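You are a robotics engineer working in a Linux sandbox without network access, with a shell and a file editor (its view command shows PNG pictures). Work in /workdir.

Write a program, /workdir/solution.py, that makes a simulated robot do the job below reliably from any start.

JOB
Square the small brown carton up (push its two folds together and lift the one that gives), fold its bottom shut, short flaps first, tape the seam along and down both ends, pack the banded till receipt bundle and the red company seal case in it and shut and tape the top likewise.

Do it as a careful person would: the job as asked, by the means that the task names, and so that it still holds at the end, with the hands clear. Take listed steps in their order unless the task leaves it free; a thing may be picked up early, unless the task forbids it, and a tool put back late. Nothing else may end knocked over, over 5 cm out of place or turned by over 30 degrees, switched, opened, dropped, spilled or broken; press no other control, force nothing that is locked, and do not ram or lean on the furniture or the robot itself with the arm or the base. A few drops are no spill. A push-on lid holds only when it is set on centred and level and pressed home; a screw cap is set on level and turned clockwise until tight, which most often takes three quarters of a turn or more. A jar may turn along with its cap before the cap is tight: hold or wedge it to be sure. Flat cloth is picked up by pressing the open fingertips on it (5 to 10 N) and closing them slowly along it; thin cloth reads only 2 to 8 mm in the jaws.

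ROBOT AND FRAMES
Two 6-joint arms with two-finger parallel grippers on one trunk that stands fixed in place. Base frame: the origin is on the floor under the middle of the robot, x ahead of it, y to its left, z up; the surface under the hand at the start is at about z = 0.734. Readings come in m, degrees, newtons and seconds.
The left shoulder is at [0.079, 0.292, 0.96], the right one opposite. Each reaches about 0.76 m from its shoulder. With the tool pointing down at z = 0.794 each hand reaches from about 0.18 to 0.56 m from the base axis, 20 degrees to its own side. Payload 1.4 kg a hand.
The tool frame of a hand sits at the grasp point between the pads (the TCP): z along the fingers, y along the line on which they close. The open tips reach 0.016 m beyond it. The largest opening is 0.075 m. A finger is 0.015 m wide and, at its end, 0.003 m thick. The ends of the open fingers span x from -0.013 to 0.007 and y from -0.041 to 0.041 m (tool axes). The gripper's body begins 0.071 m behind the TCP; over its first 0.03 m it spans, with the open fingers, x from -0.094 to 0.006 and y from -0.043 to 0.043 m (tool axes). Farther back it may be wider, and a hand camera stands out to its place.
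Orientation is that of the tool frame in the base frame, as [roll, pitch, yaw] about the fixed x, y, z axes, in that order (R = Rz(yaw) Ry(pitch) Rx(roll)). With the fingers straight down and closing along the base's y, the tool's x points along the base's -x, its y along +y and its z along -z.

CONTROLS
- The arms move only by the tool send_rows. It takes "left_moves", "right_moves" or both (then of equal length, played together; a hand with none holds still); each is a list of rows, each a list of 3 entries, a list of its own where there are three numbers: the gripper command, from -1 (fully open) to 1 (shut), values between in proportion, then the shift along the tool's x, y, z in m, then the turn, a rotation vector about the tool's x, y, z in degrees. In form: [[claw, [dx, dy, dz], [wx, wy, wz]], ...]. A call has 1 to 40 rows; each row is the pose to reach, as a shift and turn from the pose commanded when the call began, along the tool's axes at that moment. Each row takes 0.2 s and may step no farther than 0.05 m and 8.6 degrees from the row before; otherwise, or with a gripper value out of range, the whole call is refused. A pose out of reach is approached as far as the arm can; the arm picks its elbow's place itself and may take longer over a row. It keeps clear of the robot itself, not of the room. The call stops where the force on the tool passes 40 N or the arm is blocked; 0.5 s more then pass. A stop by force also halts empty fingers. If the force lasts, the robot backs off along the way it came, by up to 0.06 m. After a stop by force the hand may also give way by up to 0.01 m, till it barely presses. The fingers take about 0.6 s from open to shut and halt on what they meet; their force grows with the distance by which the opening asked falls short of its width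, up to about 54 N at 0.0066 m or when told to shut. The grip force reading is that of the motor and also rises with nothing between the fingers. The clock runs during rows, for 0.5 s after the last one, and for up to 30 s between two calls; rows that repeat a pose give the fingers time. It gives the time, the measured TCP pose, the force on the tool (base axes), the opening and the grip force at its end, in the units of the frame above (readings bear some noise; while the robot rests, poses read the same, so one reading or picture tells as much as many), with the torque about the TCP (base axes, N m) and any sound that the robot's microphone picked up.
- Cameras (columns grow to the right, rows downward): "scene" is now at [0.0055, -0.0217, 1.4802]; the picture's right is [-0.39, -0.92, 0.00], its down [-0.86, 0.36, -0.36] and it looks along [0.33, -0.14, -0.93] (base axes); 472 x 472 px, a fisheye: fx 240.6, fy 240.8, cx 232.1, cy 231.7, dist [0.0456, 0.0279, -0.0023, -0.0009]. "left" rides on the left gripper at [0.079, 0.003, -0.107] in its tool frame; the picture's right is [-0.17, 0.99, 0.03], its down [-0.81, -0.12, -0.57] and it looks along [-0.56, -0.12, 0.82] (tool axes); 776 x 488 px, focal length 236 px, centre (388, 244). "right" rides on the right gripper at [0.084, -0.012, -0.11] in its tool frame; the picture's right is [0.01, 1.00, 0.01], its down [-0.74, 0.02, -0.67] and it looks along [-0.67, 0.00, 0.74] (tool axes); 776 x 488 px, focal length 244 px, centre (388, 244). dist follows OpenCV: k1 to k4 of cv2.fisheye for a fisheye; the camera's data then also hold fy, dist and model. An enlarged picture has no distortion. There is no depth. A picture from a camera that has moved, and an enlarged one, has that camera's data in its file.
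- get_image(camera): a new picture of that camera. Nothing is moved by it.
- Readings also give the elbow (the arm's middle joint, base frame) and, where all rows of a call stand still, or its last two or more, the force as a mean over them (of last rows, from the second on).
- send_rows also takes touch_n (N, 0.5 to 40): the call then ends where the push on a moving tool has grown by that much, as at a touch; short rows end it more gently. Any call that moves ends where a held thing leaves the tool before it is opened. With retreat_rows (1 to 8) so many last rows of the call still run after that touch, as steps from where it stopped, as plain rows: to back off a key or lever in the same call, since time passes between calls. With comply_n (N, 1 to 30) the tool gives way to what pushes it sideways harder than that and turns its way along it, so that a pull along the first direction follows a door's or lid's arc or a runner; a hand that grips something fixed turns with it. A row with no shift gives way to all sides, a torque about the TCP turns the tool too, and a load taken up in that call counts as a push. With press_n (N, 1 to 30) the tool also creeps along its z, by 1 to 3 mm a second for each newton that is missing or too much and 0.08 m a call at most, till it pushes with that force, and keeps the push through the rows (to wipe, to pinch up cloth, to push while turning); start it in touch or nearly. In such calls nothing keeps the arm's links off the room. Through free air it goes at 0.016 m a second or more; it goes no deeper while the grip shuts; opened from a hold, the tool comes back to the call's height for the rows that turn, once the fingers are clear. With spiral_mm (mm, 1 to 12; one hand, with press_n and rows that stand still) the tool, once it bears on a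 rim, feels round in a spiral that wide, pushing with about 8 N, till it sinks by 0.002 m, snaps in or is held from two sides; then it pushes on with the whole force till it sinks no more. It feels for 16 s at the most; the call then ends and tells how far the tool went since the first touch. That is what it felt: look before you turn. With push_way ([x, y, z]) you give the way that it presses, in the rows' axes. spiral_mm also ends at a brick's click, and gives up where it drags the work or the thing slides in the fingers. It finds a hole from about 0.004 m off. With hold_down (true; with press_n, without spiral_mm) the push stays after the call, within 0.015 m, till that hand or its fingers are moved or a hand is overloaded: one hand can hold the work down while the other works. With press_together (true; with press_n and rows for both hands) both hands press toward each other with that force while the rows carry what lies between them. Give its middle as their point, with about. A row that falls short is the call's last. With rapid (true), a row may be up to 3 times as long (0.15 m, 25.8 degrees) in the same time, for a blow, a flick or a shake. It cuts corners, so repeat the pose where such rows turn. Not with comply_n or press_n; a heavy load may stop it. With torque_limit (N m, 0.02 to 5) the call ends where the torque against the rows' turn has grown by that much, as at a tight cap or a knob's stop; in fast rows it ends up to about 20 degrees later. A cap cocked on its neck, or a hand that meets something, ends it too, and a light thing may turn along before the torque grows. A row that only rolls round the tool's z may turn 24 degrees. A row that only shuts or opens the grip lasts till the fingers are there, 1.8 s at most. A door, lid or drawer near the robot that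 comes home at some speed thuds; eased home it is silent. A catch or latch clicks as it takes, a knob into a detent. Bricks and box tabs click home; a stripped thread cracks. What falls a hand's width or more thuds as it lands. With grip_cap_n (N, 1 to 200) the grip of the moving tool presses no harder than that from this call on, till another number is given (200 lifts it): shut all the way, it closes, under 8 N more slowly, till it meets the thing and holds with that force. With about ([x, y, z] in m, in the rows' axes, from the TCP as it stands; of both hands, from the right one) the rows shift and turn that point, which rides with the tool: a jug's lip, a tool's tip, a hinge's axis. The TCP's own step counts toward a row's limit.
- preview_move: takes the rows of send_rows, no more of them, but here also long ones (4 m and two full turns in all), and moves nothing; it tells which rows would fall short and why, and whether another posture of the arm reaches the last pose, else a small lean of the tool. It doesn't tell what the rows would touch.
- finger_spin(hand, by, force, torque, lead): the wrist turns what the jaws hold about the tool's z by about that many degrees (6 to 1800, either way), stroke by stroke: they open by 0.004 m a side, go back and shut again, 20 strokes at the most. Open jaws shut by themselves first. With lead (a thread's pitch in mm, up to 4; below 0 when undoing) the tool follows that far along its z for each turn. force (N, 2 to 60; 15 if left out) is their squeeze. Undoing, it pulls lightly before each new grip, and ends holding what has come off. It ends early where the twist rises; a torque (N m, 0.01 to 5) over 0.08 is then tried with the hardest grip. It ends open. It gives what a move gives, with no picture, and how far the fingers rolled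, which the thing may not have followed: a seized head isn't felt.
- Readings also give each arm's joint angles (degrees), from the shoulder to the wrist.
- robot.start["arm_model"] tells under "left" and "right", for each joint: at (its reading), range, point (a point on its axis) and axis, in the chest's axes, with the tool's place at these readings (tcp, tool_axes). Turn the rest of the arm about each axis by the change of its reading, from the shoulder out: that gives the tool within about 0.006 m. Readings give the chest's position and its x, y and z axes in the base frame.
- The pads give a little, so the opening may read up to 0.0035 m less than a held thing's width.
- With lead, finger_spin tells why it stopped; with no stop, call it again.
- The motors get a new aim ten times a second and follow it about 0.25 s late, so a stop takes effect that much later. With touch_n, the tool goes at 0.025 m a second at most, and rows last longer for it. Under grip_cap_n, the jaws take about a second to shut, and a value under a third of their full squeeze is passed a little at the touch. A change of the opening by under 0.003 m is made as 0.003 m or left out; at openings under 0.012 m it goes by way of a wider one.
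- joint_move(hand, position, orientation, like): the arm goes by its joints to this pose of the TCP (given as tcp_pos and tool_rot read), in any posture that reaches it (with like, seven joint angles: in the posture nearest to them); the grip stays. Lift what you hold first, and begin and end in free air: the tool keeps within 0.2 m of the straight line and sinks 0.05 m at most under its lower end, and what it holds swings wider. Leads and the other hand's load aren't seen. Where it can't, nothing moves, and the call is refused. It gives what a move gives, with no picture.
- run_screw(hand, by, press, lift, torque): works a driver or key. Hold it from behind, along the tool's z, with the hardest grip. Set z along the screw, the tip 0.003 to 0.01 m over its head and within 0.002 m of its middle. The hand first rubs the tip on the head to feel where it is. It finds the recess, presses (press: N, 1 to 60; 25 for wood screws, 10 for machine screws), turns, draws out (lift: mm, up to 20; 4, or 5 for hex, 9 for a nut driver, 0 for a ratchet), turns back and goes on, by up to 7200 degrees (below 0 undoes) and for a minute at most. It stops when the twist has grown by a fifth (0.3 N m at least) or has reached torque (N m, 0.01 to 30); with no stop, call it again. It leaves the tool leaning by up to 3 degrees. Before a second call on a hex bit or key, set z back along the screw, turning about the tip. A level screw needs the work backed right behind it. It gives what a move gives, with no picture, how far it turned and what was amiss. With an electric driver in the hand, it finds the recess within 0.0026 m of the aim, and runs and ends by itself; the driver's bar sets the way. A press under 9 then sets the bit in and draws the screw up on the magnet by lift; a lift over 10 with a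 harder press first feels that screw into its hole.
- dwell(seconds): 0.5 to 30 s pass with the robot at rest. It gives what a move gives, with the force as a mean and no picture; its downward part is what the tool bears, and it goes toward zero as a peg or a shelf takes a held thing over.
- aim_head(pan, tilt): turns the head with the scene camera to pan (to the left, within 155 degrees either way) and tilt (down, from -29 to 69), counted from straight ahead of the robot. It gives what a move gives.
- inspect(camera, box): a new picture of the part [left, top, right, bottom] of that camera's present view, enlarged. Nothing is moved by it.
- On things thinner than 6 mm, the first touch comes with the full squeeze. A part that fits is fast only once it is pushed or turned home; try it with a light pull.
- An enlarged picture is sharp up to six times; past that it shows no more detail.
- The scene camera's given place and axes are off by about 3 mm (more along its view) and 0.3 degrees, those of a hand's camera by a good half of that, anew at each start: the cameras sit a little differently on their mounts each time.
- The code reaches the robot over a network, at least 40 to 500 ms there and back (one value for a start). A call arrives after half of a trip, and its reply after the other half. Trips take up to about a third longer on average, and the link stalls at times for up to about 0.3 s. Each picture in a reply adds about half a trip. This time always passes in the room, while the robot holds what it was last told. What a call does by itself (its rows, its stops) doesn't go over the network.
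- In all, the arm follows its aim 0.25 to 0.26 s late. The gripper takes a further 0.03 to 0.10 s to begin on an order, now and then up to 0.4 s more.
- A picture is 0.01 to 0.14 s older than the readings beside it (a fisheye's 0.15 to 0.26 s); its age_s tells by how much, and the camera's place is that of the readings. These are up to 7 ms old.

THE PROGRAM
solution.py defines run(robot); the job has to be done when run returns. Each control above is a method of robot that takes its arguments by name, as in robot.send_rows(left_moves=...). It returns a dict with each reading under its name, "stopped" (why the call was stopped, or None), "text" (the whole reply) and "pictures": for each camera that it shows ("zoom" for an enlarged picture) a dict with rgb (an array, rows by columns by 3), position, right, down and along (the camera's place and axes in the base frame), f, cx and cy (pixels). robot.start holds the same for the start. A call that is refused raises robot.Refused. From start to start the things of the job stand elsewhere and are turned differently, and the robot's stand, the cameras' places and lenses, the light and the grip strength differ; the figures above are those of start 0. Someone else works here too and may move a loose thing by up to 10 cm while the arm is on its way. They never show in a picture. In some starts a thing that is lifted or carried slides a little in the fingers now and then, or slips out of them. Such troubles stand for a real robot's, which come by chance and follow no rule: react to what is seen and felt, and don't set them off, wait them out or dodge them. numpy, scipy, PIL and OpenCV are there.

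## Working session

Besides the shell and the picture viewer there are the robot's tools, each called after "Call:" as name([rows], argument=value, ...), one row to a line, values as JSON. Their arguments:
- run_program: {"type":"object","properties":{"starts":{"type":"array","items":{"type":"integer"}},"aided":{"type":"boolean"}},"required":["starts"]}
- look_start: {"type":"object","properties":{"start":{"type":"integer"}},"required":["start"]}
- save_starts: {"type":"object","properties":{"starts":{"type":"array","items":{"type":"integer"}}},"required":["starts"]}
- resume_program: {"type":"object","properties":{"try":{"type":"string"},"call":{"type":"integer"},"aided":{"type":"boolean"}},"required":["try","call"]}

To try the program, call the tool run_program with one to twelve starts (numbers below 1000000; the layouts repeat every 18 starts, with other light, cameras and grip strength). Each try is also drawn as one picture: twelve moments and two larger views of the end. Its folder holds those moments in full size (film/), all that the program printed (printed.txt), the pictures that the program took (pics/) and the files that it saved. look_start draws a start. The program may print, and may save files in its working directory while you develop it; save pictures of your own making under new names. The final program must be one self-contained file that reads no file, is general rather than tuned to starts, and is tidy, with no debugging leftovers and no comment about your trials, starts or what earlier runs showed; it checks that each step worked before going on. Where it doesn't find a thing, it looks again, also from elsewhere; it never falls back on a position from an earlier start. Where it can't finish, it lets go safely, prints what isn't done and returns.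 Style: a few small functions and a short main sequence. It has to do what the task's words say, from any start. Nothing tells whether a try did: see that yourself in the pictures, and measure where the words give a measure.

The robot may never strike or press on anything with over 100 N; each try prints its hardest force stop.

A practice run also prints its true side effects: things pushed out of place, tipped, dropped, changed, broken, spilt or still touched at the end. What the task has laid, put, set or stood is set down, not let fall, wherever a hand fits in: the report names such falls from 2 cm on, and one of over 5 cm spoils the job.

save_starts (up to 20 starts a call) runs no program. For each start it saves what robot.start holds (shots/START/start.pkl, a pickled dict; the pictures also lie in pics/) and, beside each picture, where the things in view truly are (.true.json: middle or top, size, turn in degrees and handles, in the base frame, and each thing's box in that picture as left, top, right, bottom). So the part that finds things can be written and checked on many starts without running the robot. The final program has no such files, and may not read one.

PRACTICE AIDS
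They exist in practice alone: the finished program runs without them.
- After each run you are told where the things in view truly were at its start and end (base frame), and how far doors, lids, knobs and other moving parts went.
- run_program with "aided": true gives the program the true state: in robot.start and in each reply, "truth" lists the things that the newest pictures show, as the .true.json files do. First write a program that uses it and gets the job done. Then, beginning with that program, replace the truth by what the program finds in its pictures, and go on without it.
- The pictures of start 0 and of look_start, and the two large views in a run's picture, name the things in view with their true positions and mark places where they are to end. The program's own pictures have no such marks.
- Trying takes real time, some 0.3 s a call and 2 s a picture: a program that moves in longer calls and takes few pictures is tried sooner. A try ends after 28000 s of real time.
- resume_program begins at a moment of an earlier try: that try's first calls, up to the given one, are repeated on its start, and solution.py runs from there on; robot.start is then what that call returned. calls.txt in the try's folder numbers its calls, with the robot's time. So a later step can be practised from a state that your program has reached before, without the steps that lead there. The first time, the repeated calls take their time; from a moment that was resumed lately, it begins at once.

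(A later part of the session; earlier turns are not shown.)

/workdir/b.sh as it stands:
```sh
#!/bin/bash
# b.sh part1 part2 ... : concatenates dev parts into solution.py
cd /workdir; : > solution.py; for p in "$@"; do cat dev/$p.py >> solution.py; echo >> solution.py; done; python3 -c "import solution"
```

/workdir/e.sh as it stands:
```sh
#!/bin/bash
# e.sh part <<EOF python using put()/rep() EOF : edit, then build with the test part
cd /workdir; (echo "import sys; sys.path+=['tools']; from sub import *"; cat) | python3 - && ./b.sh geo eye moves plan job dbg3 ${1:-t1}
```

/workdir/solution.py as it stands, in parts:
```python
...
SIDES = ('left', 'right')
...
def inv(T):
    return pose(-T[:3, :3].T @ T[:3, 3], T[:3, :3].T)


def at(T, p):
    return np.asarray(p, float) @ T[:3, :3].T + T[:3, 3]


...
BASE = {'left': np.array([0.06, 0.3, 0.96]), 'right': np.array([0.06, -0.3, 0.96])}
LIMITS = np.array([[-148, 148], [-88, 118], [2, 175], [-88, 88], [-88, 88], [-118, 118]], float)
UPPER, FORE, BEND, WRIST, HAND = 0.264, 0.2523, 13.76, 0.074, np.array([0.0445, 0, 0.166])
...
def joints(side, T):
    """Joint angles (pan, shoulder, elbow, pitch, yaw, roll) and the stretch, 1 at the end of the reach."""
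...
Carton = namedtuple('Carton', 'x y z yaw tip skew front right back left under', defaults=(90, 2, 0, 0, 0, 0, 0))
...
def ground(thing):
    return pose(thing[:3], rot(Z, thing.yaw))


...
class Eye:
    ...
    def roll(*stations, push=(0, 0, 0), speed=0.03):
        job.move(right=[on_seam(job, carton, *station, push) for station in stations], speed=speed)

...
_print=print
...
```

View /tmp/m.png

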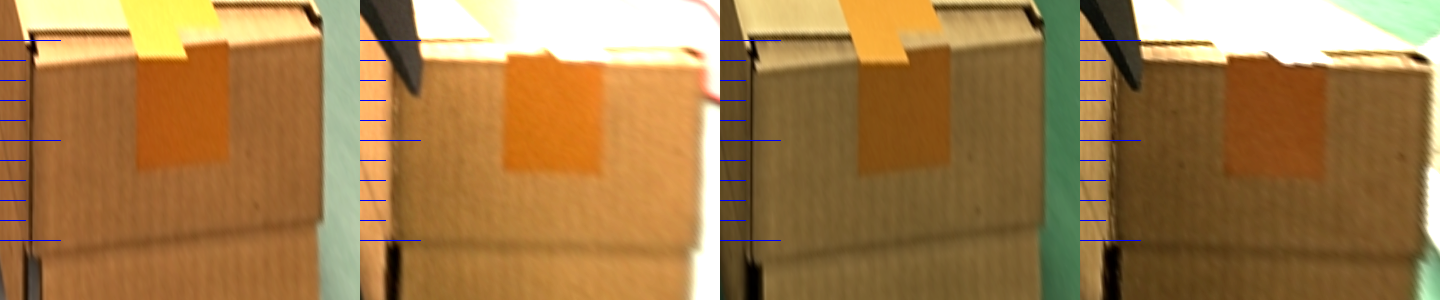

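```bash
cd /workdir; ./e.sh all <<'E'
rep('job',"for down in (0.014, 0.026, 0.038)","for down in (0.019, 0.036, 0.054)")
rep('moves',"roll((0.145, -0.052, 92), (0.119, -0.052, 92), speed=0.06)","roll((0.145, -0.058, 92), (0.119, -0.058, 92), speed=0.06)","roll((0.119, -0.052, 92), (0.119, -0.014, 92)","roll((0.119, -0.058, 92), (0.119, -0.016, 92)")
E
cat > tools/limit.py <<'E'
import sys; sys.path[:0]=['/workdir','/workdir/tools']
from solution import *
from solution import _print
def why(side,T):
    q,st=joints(side,T); beyond = np.maximum(abs(at(T, [[0, 0, 0], [0.084, 0, -0.122], -HAND])) - [0.14, 0.38, 0.9], 0)
    m=np.r_[np.minimum(q-LIMITS[:,0],LIMITS[:,1]-q),(0.975-st)*250,(np.linalg.norm(beyond, axis=1) - [0.04, 0.035, 0.065])*400]
    return m.min(),(['J%d'%i for i in range(1,7)]+['stretch','btcp','bcam','bwrist'])[m.argmin()]
class R(Rehearsal):
    def move(s,left=None,right=None,**k):
        f=[f for f in traceback.extract_stack() if f.name not in ('move','approach','roll','<lambda>')][-1]
        for side,w in zip(SIDES,(left,right)):
            if w is not None:
                w=np.reshape(w,(-1,4,4)); s.goal[side]=w[-1]; m=min(why(side,T) for T in w); s.L.append((round(m[0]),m[1],side[0],f.name,f.lineno))
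    swing=move
def limits(fn,*a):
    r=R(-99); r.L=[]; fn(r,*a); seen=set(); o=[]
    for l in sorted(r.L):
        if l[1:4] not in seen and l[0]<9: seen.add(l[1:4]); o.append('%d %s %s %s:%d'%l)
    return '; '.join(o[:5])
if __name__=='__main__':
    for x,y,yaw in ((.43,-.12,-46),(.45,-.12,-46),(.43,-.14,-49),(.41,-.12,-46),(.43,-.1,-43)):
        p=Carton(x,y,.734,yaw,0,90); _print(x,y,yaw,'plane %.0f'%(300 * at(inv(ground(p)), BASE['left'])[1]),limits(work_standing,p))
    p=Carton(.43,-.12,.734,-46,0,90)
    for x,y,yaw in ((.43,-.12,-100),(.45,-.22,-90),(.41,-.16,-100)): _print(x,y,yaw,limits(work_lying,Carton(x,y,.734,yaw),p))
E
python3 tools/limit.py
```

```text
0.43 -0.12 -46 plane 8 1 bcam r tape:895; 3 J4 r fold:801; 8 stretch r fold:798
0.45 -0.12 -46 plane 3 -4 J4 r fold:801; -1 stretch r fold:798; 6 bcam r tape:895; 7 J4 l fold:798
0.43 -0.14 -49 plane 3 2 bcam r tape:895; 6 J4 l fold:798; 6 J4 r fold:801
0.41 -0.12 -46 plane 12 -4 bcam r tape:895; 8 J4 r fold:801
0.43 -0.1 -43 plane 12 0 J4 r fold:801; 0 bcam r tape:895; 3 stretch r fold:798
0.43 -0.12 -100 3 bwrist l stand_up:737; 4 J4 r lay_down:825
0.45 -0.22 -90 4 J4 r lay_down:825; 4 bwrist l stand_up:737
0.41 -0.16 -100 -3 bwrist l stand_up:737; 4 J4 r lay_down:825
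```

Call:
run_program(starts=[4,12,1,2,3], aided=true)

```text
start 4: the program ran to its end; ended at 1076 s after 391 calls; force stops 0; side effects: none; picture: runs/078_start4/film.png
truly, at the start (base frame, m): small brown carton middle [0.373, -0.175, 0.742], turned -82.0 degrees; banded till receipt bundle middle [0.345, 0.079, 0.764], turned 97.0 degrees; small brown carton inside top [0.329, -0.182, 0.818], turned -82.0 degrees; red company seal case middle [0.454, 0.082, 0.757], turned -131.0 degrees; small brown carton left bottom flap middle [0.285, -0.157, 0.748], turned to 0.0 degrees (shut 90.0, open 0.0); small brown carton left wall middle [0.369, -0.146, 0.748], turned to 2.0 degrees (shut 90.0, open 0.0); small brown carton front bottom flap middle [0.285, -0.188, 0.742], turned to 0.0 degrees (shut 90.0, open 0.0); small brown carton back wall middle [0.394, -0.324, 0.751], turned to 178.0 degrees (shut 90.0, open 0.0); small brown carton back bottom flap middle [0.306, -0.336, 0.751], turned to 0.0 degrees (shut 90.0, open 0.0); small brown carton left top flap middle [0.453, -0.134, 0.748], turned to 0.0 degrees (shut 90.0, open 0.0); small brown carton front top flap middle [0.461, -0.163, 0.742], turned to 0.0 degrees (shut 90.0, open 0.0); small brown carton back top flap middle [0.482, -0.311, 0.751], turned to 0.0 degrees (shut 90.0, open 0.0); outgoing goods tray middle [0.393, 0.135, 0.746], turned -87.0 degrees; carton leaflet middle [0.715, -0.232, 0.873], turned -86.0 degrees; red tape gun middle [0.458, -0.557, 0.769], turned -27.0 degrees
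truly, at the end (base frame, m): small brown carton middle [0.374, -0.182, 0.866], turned -47.0 degrees; banded till receipt bundle middle [0.346, 0.088, 0.764], turned 100.0 degrees; small brown carton inside top [0.431, -0.131, 0.911], turned -47.0 degrees; red company seal case middle [0.455, 0.095, 0.757], turned -129.0 degrees; red tape gun middle [0.402, -0.656, 0.769], turned 20.0 degrees
truly, parts that move: small brown carton left bottom flap turns from 90 (shut) to 0 (open) degrees: 0 at the start, -0.4 to 161.5 on the way, 90 at the end; small brown carton left wall turns from 90 (shut) to 0 (open) degrees: 2 at the start, 2 to 129.7 on the way, 87.5 at the end; small brown carton front bottom flap turns from 90 (shut) to 0 (open) degrees: 0 at the start, -1.5 to 90.3 on the way, 90.3 at the end; small brown carton back wall turns from 90 (shut) to 0 (open) degrees: 178 at the start, 50.3 to 178 on the way, 92.5 at the end; small brown carton back bottom flap turns from 90 (shut) to 0 (open) degrees: 0 at the start, -13.4 to 90.3 on the way, 90.3 at the end; small brown carton left top flap turns from 90 (shut) to 0 (open) degrees: 0 at the start, -1.4 to 1.2 on the way, 1.1 at the end; small brown carton front top flap turns from 90 (shut) to 0 (open) degrees: 0 at the start, -0.7 to 3.5 on the way, -0.2 at the end; small brown carton back top flap turns from 90 (shut) to 0 (open) degrees: 0 at the start, -0.5 to 4.4 on the way, 2 at the end
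#51   !! ["right hand out of reach, approached as far as the arm can: row 8 (row 8: the arm would meet the robot's body; short by 0.011 m and 8.0 degrees)"] ['look_round:610', 'swing:243', 'move:238']
#391 TROUBLE in 6 tape_seam 5 tries have failed

start 12: the program ran to its end; ended at 330 s after 148 calls; force stops 1, the hardest at 40 N; side effects: none; picture: runs/078_start12/film.png
truly, at the start (base frame, m): small brown carton middle [0.396, 0.0, 0.738], turned -90.0 degrees; banded till receipt bundle middle [0.459, 0.316, 0.761], turned 58.0 degrees; small brown carton inside top [0.352, 0.0, 0.815], turned -90.0 degrees; red company seal case middle [0.366, 0.337, 0.755], turned 81.0 degrees; red tape gun middle [0.381, -0.451, 0.765], turned 17.0 degrees; small brown carton right wall middle [0.397, -0.18, 0.741], turned to 2.0 degrees (shut 90.0, open 0.0); small brown carton right bottom flap middle [0.312, -0.18, 0.741], turned to -0.0 degrees (shut 90.0, open 0.0); small brown carton right top flap middle [0.482, -0.18, 0.741], turned to -0.0 degrees (shut 90.0, open 0.0); small brown carton back wall middle [0.397, -0.15, 0.747], turned to 178.0 degrees (shut 90.0, open 0.0); small brown carton back bottom flap middle [0.308, -0.15, 0.747], turned to 0.0 degrees (shut 90.0, open 0.0); small brown carton back top flap middle [0.486, -0.149, 0.747], turned to 0.0 degrees (shut 90.0, open 0.0); outgoing goods tray middle [0.437, 0.282, 0.742], turned 104.0 degrees
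truly, at the end (base frame, m): small brown carton middle [0.44, -0.028, 0.738], turned -96.0 degrees; banded till receipt bundle middle [0.459, 0.316, 0.761], turned 58.0 degrees; small brown carton inside top [0.396, -0.024, 0.815], turned -96.0 degrees; red company seal case middle [0.366, 0.337, 0.755], turned 81.0 degrees; red tape gun middle [0.444, -0.583, 0.765], turned 39.0 degrees; outgoing goods tray middle [0.437, 0.282, 0.742], turned 104.0 degrees
truly, parts that move: small brown carton right wall turns from 90 (shut) to 0 (open) degrees: 2 at the start, 2 to 2 on the way, 2 at the end; small brown carton right bottom flap turns from 90 (shut) to 0 (open) degrees: -0 at the start, -0 to -0 on the way, -0 at the end; small brown carton right top flap turns from 90 (shut) to 0 (open) degrees: -0 at the start, -0 to -0 on the way, -0 at the end; small brown carton back wall turns from 90 (shut) to 0 (open) degrees: 178 at the start, 178 to 178 on the way, 178 at the end; small brown carton back bottom flap turns from 90 (shut) to 0 (open) degrees: 0 at the start, 0 to 0.1 on the way, 0.1 at the end; small brown carton back top flap turns from 90 (shut) to 0 (open) degrees: 0 at the start, 0 to 0.1 on the way, 0.1 at the end; small brown carton left top flap turns from 90 (shut) to 0 (open) degrees: 0 at the start, 0 to 0.1 on the way, 0.1 at the end; small brown carton left wall turns from 90 (shut) to 0 (open) degrees: 2 at the start, 2 to 2 on the way, 2 at the end
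#135   !! ['stops so far: 1, the hardest at 40 N', 'stopped in row 5 (left hand): the force on the tool passed its limit at 40 N (the readings are from after the stop); the commanded pose is now the measured one'] ['attempt:1092', 'square:711', 'move:238']
#137 square: stopped in row 5 (left hand): the force on the tool passed its limit at 40 N (the readings are from after the stop); the commanded pose is now the measured one
#148 TROUBLE in 1 square_up 9 tries have failed

start 1: the program ran to its end; ended at 235 s after 112 calls; force stops 0; side effects: returns tray was pushed out of place; picture: runs/078_start1/film.png
truly, at the start (base frame, m): small brown carton middle [0.546, -0.217, 0.728], turned -94.0 degrees; banded till receipt bundle middle [0.623, 0.161, 0.751], turned 99.0 degrees; small brown carton inside top [0.502, -0.214, 0.805], turned -94.0 degrees; red company seal case middle [0.522, 0.099, 0.745], turned -166.0 degrees; small brown carton left bottom flap middle [0.464, -0.181, 0.735], turned to 0.0 degrees (shut 90.0, open 0.0); small brown carton front bottom flap middle [0.458, -0.211, 0.728], turned to 0.0 degrees (shut 90.0, open 0.0); small brown carton back bottom flap middle [0.448, -0.36, 0.737], turned to 0.0 degrees (shut 90.0, open 0.0); small brown carton left wall middle [0.548, -0.187, 0.735], turned to 2.0 degrees (shut 90.0, open 0.0); small brown carton back wall middle [0.536, -0.366, 0.737], turned to 178.0 degrees (shut 90.0, open 0.0); small brown carton left top flap middle [0.633, -0.192, 0.735], turned to 0.0 degrees (shut 90.0, open 0.0); small brown carton front top flap middle [0.635, -0.223, 0.728], turned to 0.0 degrees (shut 90.0, open 0.0); small brown carton back top flap middle [0.625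, -0.372, 0.737], turned to 0.0 degrees (shut 90.0, open 0.0)
truly, at the end (base frame, m): banded till receipt bundle middle [0.627, 0.233, 0.751], turned 66.0 degrees; red company seal case middle [0.507, 0.232, 0.745], turned 163.0 degrees; red tape gun middle [0.394, -0.704, 0.756], turned 9.0 degrees
truly, parts that move: small brown carton left bottom flap turns from 90 (shut) to 0 (open) degrees: 0 at the start, 0 to 0 on the way, 0 at the end; small brown carton front bottom flap turns from 90 (shut) to 0 (open) degrees: 0 at the start, 0 to 0 on the way, 0 at the end; small brown carton back bottom flap turns from 90 (shut) to 0 (open) degrees: 0 at the start, 0 to 0 on the way, 0 at the end; small brown carton left wall turns from 90 (shut) to 0 (open) degrees: 2 at the start, 2 to 2 on the way, 2 at the end; small brown carton back wall turns from 90 (shut) to 0 (open) degrees: 178 at the start, 178 to 178 on the way, 178 at the end; small brown carton left top flap turns from 90 (shut) to 0 (open) degrees: 0 at the start, 0 to 0 on the way, 0 at the end; small brown carton front top flap turns from 90 (shut) to 0 (open) degrees: 0 at the start, 0 to 0 on the way, 0 at the end; small brown carton back top flap turns from 90 (shut) to 0 (open) degrees: 0 at the start, 0 to 0 on the way, 0 at the end
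#97    heard  thud, thud
#112 TROUBLE in 1 square_up the carton is not to be seen as it should be

start 2: the program ran to its end; ended at 252 s after 147 calls; force stops 0; side effects: none; picture: runs/078_start2/film.png
truly, at the start (base frame, m): small brown carton middle [0.314, -0.157, 0.734], turned -108.0 degrees; banded till receipt bundle middle [0.46, 0.186, 0.756], turned -115.0 degrees; small brown carton inside top [0.271, -0.144, 0.81], turned -108.0 degrees; red company seal case middle [0.357, 0.219, 0.75], turned 125.0 degrees; small brown carton left wall middle [0.323, -0.129, 0.74], turned to 2.0 degrees (shut 90.0, open 0.0); small brown carton left bottom flap middle [0.242, -0.103, 0.74], turned to 0.0 degrees (shut 90.0, open 0.0); outgoing goods tray middle [0.411, 0.165, 0.738], turned 88.0 degrees; small brown carton front bottom flap middle [0.229, -0.131, 0.734], turned to 0.0 degrees (shut 90.0, open 0.0); small brown carton left top flap middle [0.404, -0.154, 0.74], turned to 0.0 degrees (shut 90.0, open 0.0); small brown carton back wall middle [0.269, -0.3, 0.743], turned to 178.0 degrees (shut 90.0, open 0.0); small brown carton front top flap middle [0.399, -0.184, 0.734], turned to 0.0 degrees (shut 90.0, open 0.0); small brown carton back bottom flap middle [0.184, -0.274, 0.743], turned to 0.0 degrees (shut 90.0, open 0.0); small brown carton back top flap middle [0.353, -0.327, 0.743], turned to 0.0 degrees (shut 90.0, open 0.0); carton leaflet middle [0.661, -0.278, 0.865], turned -82.0 degrees
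truly, at the end (base frame, m): small brown carton middle [0.31, -0.158, 0.734], turned -105.0 degrees; banded till receipt bundle middle [0.46, 0.186, 0.756], turned -115.0 degrees; small brown carton inside top [0.267, -0.147, 0.81], turned -105.0 degrees; red company seal case middle [0.357, 0.219, 0.75], turned 125.0 degrees; small brown carton right wall middle [0.264, -0.333, 0.736], turned to 2.0 degrees (shut 90.0, open 0.0); small brown carton back bottom flap middle [0.186, -0.281, 0.743], turned to 0.0 degrees (shut 90.0, open 0.0); small brown carton back wall middle [0.272, -0.304, 0.743], turned to 178.0 degrees (shut 90.0, open 0.0); small brown carton back top flap middle [0.358, -0.326, 0.743], turned to 0.0 degrees (shut 90.0, open 0.0); red tape gun middle [0.441, -0.624, 0.761], turned 29.0 degrees
truly, parts that move: small brown carton left wall turns from 90 (shut) to 0 (open) degrees: 2 at the start, 2 to 2 on the way, 2 at the end; small brown carton left bottom flap turns from 90 (shut) to 0 (open) degrees: 0 at the start, 0 to 0 on the way, 0 at the end; small brown carton front bottom flap turns from 90 (shut) to 0 (open) degrees: 0 at the start, 0 to 0 on the way, -0 at the end; small brown carton left top flap turns from 90 (shut) to 0 (open) degrees: 0 at the start, 0 to 0 on the way, 0 at the end; small brown carton back wall turns from 90 (shut) to 0 (open) degrees: 178 at the start, 178 to 178 on the way, 178 at the end; small brown carton front top flap turns from 90 (shut) to 0 (open) degrees: 0 at the start, 0 to 0 on the way, -0 at the end; small brown carton back bottom flap turns from 90 (shut) to 0 (open) degrees: 0 at the start, 0 to 0 on the way, 0 at the end; small brown carton back top flap turns from 90 (shut) to 0 (open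) degrees: 0 at the start, 0 to 0 on the way, 0 at the end
#57   !! ["right hand out of reach, approached as far as the arm can: row 24 (row 24: the arm would meet the robot's body; short by 0.007 m and 6.0 degrees)"] ['look_round:610', 'swing:243', 'move:238']
#87   !! ["right hand out of reach, approached as far as the arm can: row 6 (row 6: the arm would meet the robot's body; short by 0.005 m and 0.0 degrees)"] ['attempt:1092', 'slide:680', 'move:238']
#94   !! ["right hand out of reach, approached as far as the arm can: row 6 (row 6: the arm would meet the robot's body; short by 0.007 m and 0.0 degrees)"] ['attempt:1092', 'slide:680', 'move:238']
#101   !! ["right hand out of reach, approached as far as the arm can: row 6 (row 6: the arm would meet the robot's body; short by 0.007 m and 0.0 degrees)"] ['attempt:1092', 'slide:680', 'move:238']
#108   !! ["right hand out of reach, approached as far as the arm can: row 6 (row 6: the arm would meet the robot's body; short by 0.006 m and 0.0 degrees)"] ['attempt:1092', 'slide:680', 'move:238']
#115   !! ["right hand out of reach, approached as far as the arm can: row 6 (row 6: the arm would meet the robot's body; short by 0.003 m and 0.0 degrees)"] ['attempt:1092', 'slide:680', 'move:238']
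#122   !! ["right hand out of reach, approached as far as the arm can: row 6 (row 6: the arm would meet the robot's body; short by 0.003 m and 0.0 degrees)"] ['attempt:1092', 'slide:680', 'move:238']
#129   !! ["right hand out of reach, approached as far as the arm can: row 6 (row 6: the arm would meet the robot's body; short by 0.004 m and 0.0 degrees)"] ['attempt:1092', 'slide:680', 'move:238']
#136   !! ["right hand out of reach, approached as far as the arm can: row 6 (row 6: the arm would meet the robot's body; short by 0.003 m and 0.0 degrees)"] ['attempt:1092', 'slide:680', 'move:238']
#143   !! ["right hand out of reach, approached as far as the arm can: row 7 (row 7: the arm would meet the robot's body; short by 0.006 m and 0.0 degrees)"] ['attempt:1092', 'slide:680', 'move:238']
#146 TROUBLE in 1 square_up 9 tries have failed

start 3: the program ran to its end; ended at 526 s after 203 calls; force stops 0; side effects: returns is still touched; picture: runs/078_start3/film.png
truly, at the start (base frame, m): small brown carton middle [0.455, -0.065, 0.724], turned -75.0 degrees; banded till receipt bundle middle [0.528, 0.183, 0.747], turned 130.0 degrees; small brown carton inside top [0.412, -0.076, 0.801], turned -75.0 degrees; red company seal case middle [0.619, 0.2, 0.74], turned -54.0 degrees; small brown carton front bottom flap middle [0.37, -0.088, 0.724], turned to 0.0 degrees (shut 90.0, open 0.0); small brown carton left bottom flap middle [0.366, -0.058, 0.731], turned to 0.0 degrees (shut 90.0, open 0.0); small brown carton back bottom flap middle [0.409, -0.232, 0.733], turned to 0.0 degrees (shut 90.0, open 0.0); small brown carton left wall middle [0.448, -0.035, 0.731], turned to 2.0 degrees (shut 90.0, open 0.0); small brown carton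 back wall middle [0.494, -0.209, 0.733], turned to 178.0 degrees (shut 90.0, open 0.0); small brown carton left top flap middle [0.53, -0.013, 0.731], turned to 0.0 degrees (shut 90.0, open 0.0); small brown carton front top flap middle [0.541, -0.041, 0.724], turned to 0.0 degrees (shut 90.0, open 0.0); small brown carton back top flap middle [0.58, -0.186, 0.733], turned to 0.0 degrees (shut 90.0, open 0.0); carton leaflet middle [0.778, -0.192, 0.855], turned -92.0 degrees; outgoing goods tray middle [0.541, 0.24, 0.728], turned -66.0 degrees
truly, at the end (base frame, m): small brown carton middle [0.24, -0.293, 0.829], turned -49.0 degrees; banded till receipt bundle middle [0.528, 0.183, 0.747], turned 130.0 degrees; small brown carton inside top [0.284, -0.243, 0.888], turned -49.0 degrees; red company seal case middle [0.619, 0.2, 0.74], turned -54.0 degrees; small brown carton front bottom flap middle [0.241, -0.275, 0.909], turned to 48.1 degrees (shut 90.0, open 0.0); small brown carton right bottom flap middle [0.325, -0.293, 0.902], turned to 88.7 degrees (shut 90.0, open 0.0); small brown carton right wall middle [0.363, -0.32, 0.862], turned to 91.6 degrees (shut 90.0, open 0.0); small brown carton left bottom flap middle [0.239, -0.189, 0.88], turned to 87.4 degrees (shut 90.0, open 0.0); small brown carton back bottom flap middle [0.317, -0.197, 0.941], turned to 18.6 degrees (shut 90.0, open 0.0); small brown carton front top flap middle [0.264, -0.292, 0.744], turned to 1.3 degrees (shut 90.0, open 0.0); small brown carton right top flap middle [0.385, -0.319, 0.78], turned to 1.2 degrees (shut 90.0, open 0.0); small brown carton left wall middle [0.226, -0.161, 0.827], turned to 91.6 degrees (shut 90.0, open 0.0); small brown carton back wall middle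 [0.348, -0.188, 0.859], turned to 88.4 degrees (shut 90.0, open 0.0); red tape gun middle [0.44, -0.622, 0.751], turned 30.0 degrees
truly, parts that move: small brown carton front bottom flap turns from 90 (shut) to 0 (open) degrees: 0 at the start, -1.6 to 90.3 on the way, 48.1 at the end; small brown carton left bottom flap turns from 90 (shut) to 0 (open) degrees: 0 at the start, 0 to 158.5 on the way, 87.4 at the end; small brown carton back bottom flap turns from 90 (shut) to 0 (open) degrees: 0 at the start, -12.6 to 20.5 on the way, 18.6 at the end; small brown carton left wall turns from 90 (shut) to 0 (open) degrees: 2 at the start, 2 to 129.4 on the way, 91.6 at the end; small brown carton back wall turns from 90 (shut) to 0 (open) degrees: 178 at the start, 50.6 to 178 on the way, 88.4 at the end; small brown carton left top flap turns from 90 (shut) to 0 (open) degrees: 0 at the start, -1.5 to 0 on the way, -1.3 at the end; small brown carton front top flap turns from 90 (shut) to 0 (open) degrees: 0 at the start, -0.3 to 5.1 on the way, 1.3 at the end; small brown carton back top flap turns from 90 (shut) to 0 (open) degrees: 0 at the start, -2.8 to 1.5 on the way, -1.3 at the end
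#173 fold: the flaps have not gone all the way
#185 fold: the flaps have not gone all the way
#197 fold: the flaps have not gone all the way
#203 TROUBLE in 5 fold_long_flaps 3 tries have failed
```

```bash
cd /workdir && wc -l dev/*.py && ls runs | tail -20
```

```text
     1 dev/all.py
   247 dev/base.py
    18 dev/c1.py
    15 dev/c2.py
    63 dev/dbg.py
    26 dev/dbg2.py
    83 dev/dbg3.py
    15 dev/e1.py
    25 dev/e10.py
    33 dev/e11.py
    36 dev/e12.py
    28 dev/e13.py
    29 dev/e14.py
    21 dev/e15.py
    28 dev/e16.py
    23 dev/e17.py
    18 dev/e18.py
    22 dev/e19.py
    41 dev/e2.py
    27 dev/e20.py
    24 dev/e3.py
    30 dev/e4.py
    29 dev/e5.py
    25 dev/e6.py
    19 dev/e7.py
    27 dev/e8.py
    29 dev/e9.py
   392 dev/eye.py
   264 dev/eye_old.py
   266 dev/geo.py
   220 dev/geo_old.py
    11 dev/gunlib.py
   251 dev/job.py
   298 dev/moves.py
   107 dev/plan.py
     1 dev/t1.py
     6 dev/t_tape.py
  2798 total
067_start0
068_start12
068_start4
068_start8
069_start8
070_start8
071_start8
072_start8
073_start8
074_start8
075_start8
076_start12
076_start4
076_start8
077_start8
078_start1
078_start12
078_start2
078_start3
078_start4
```

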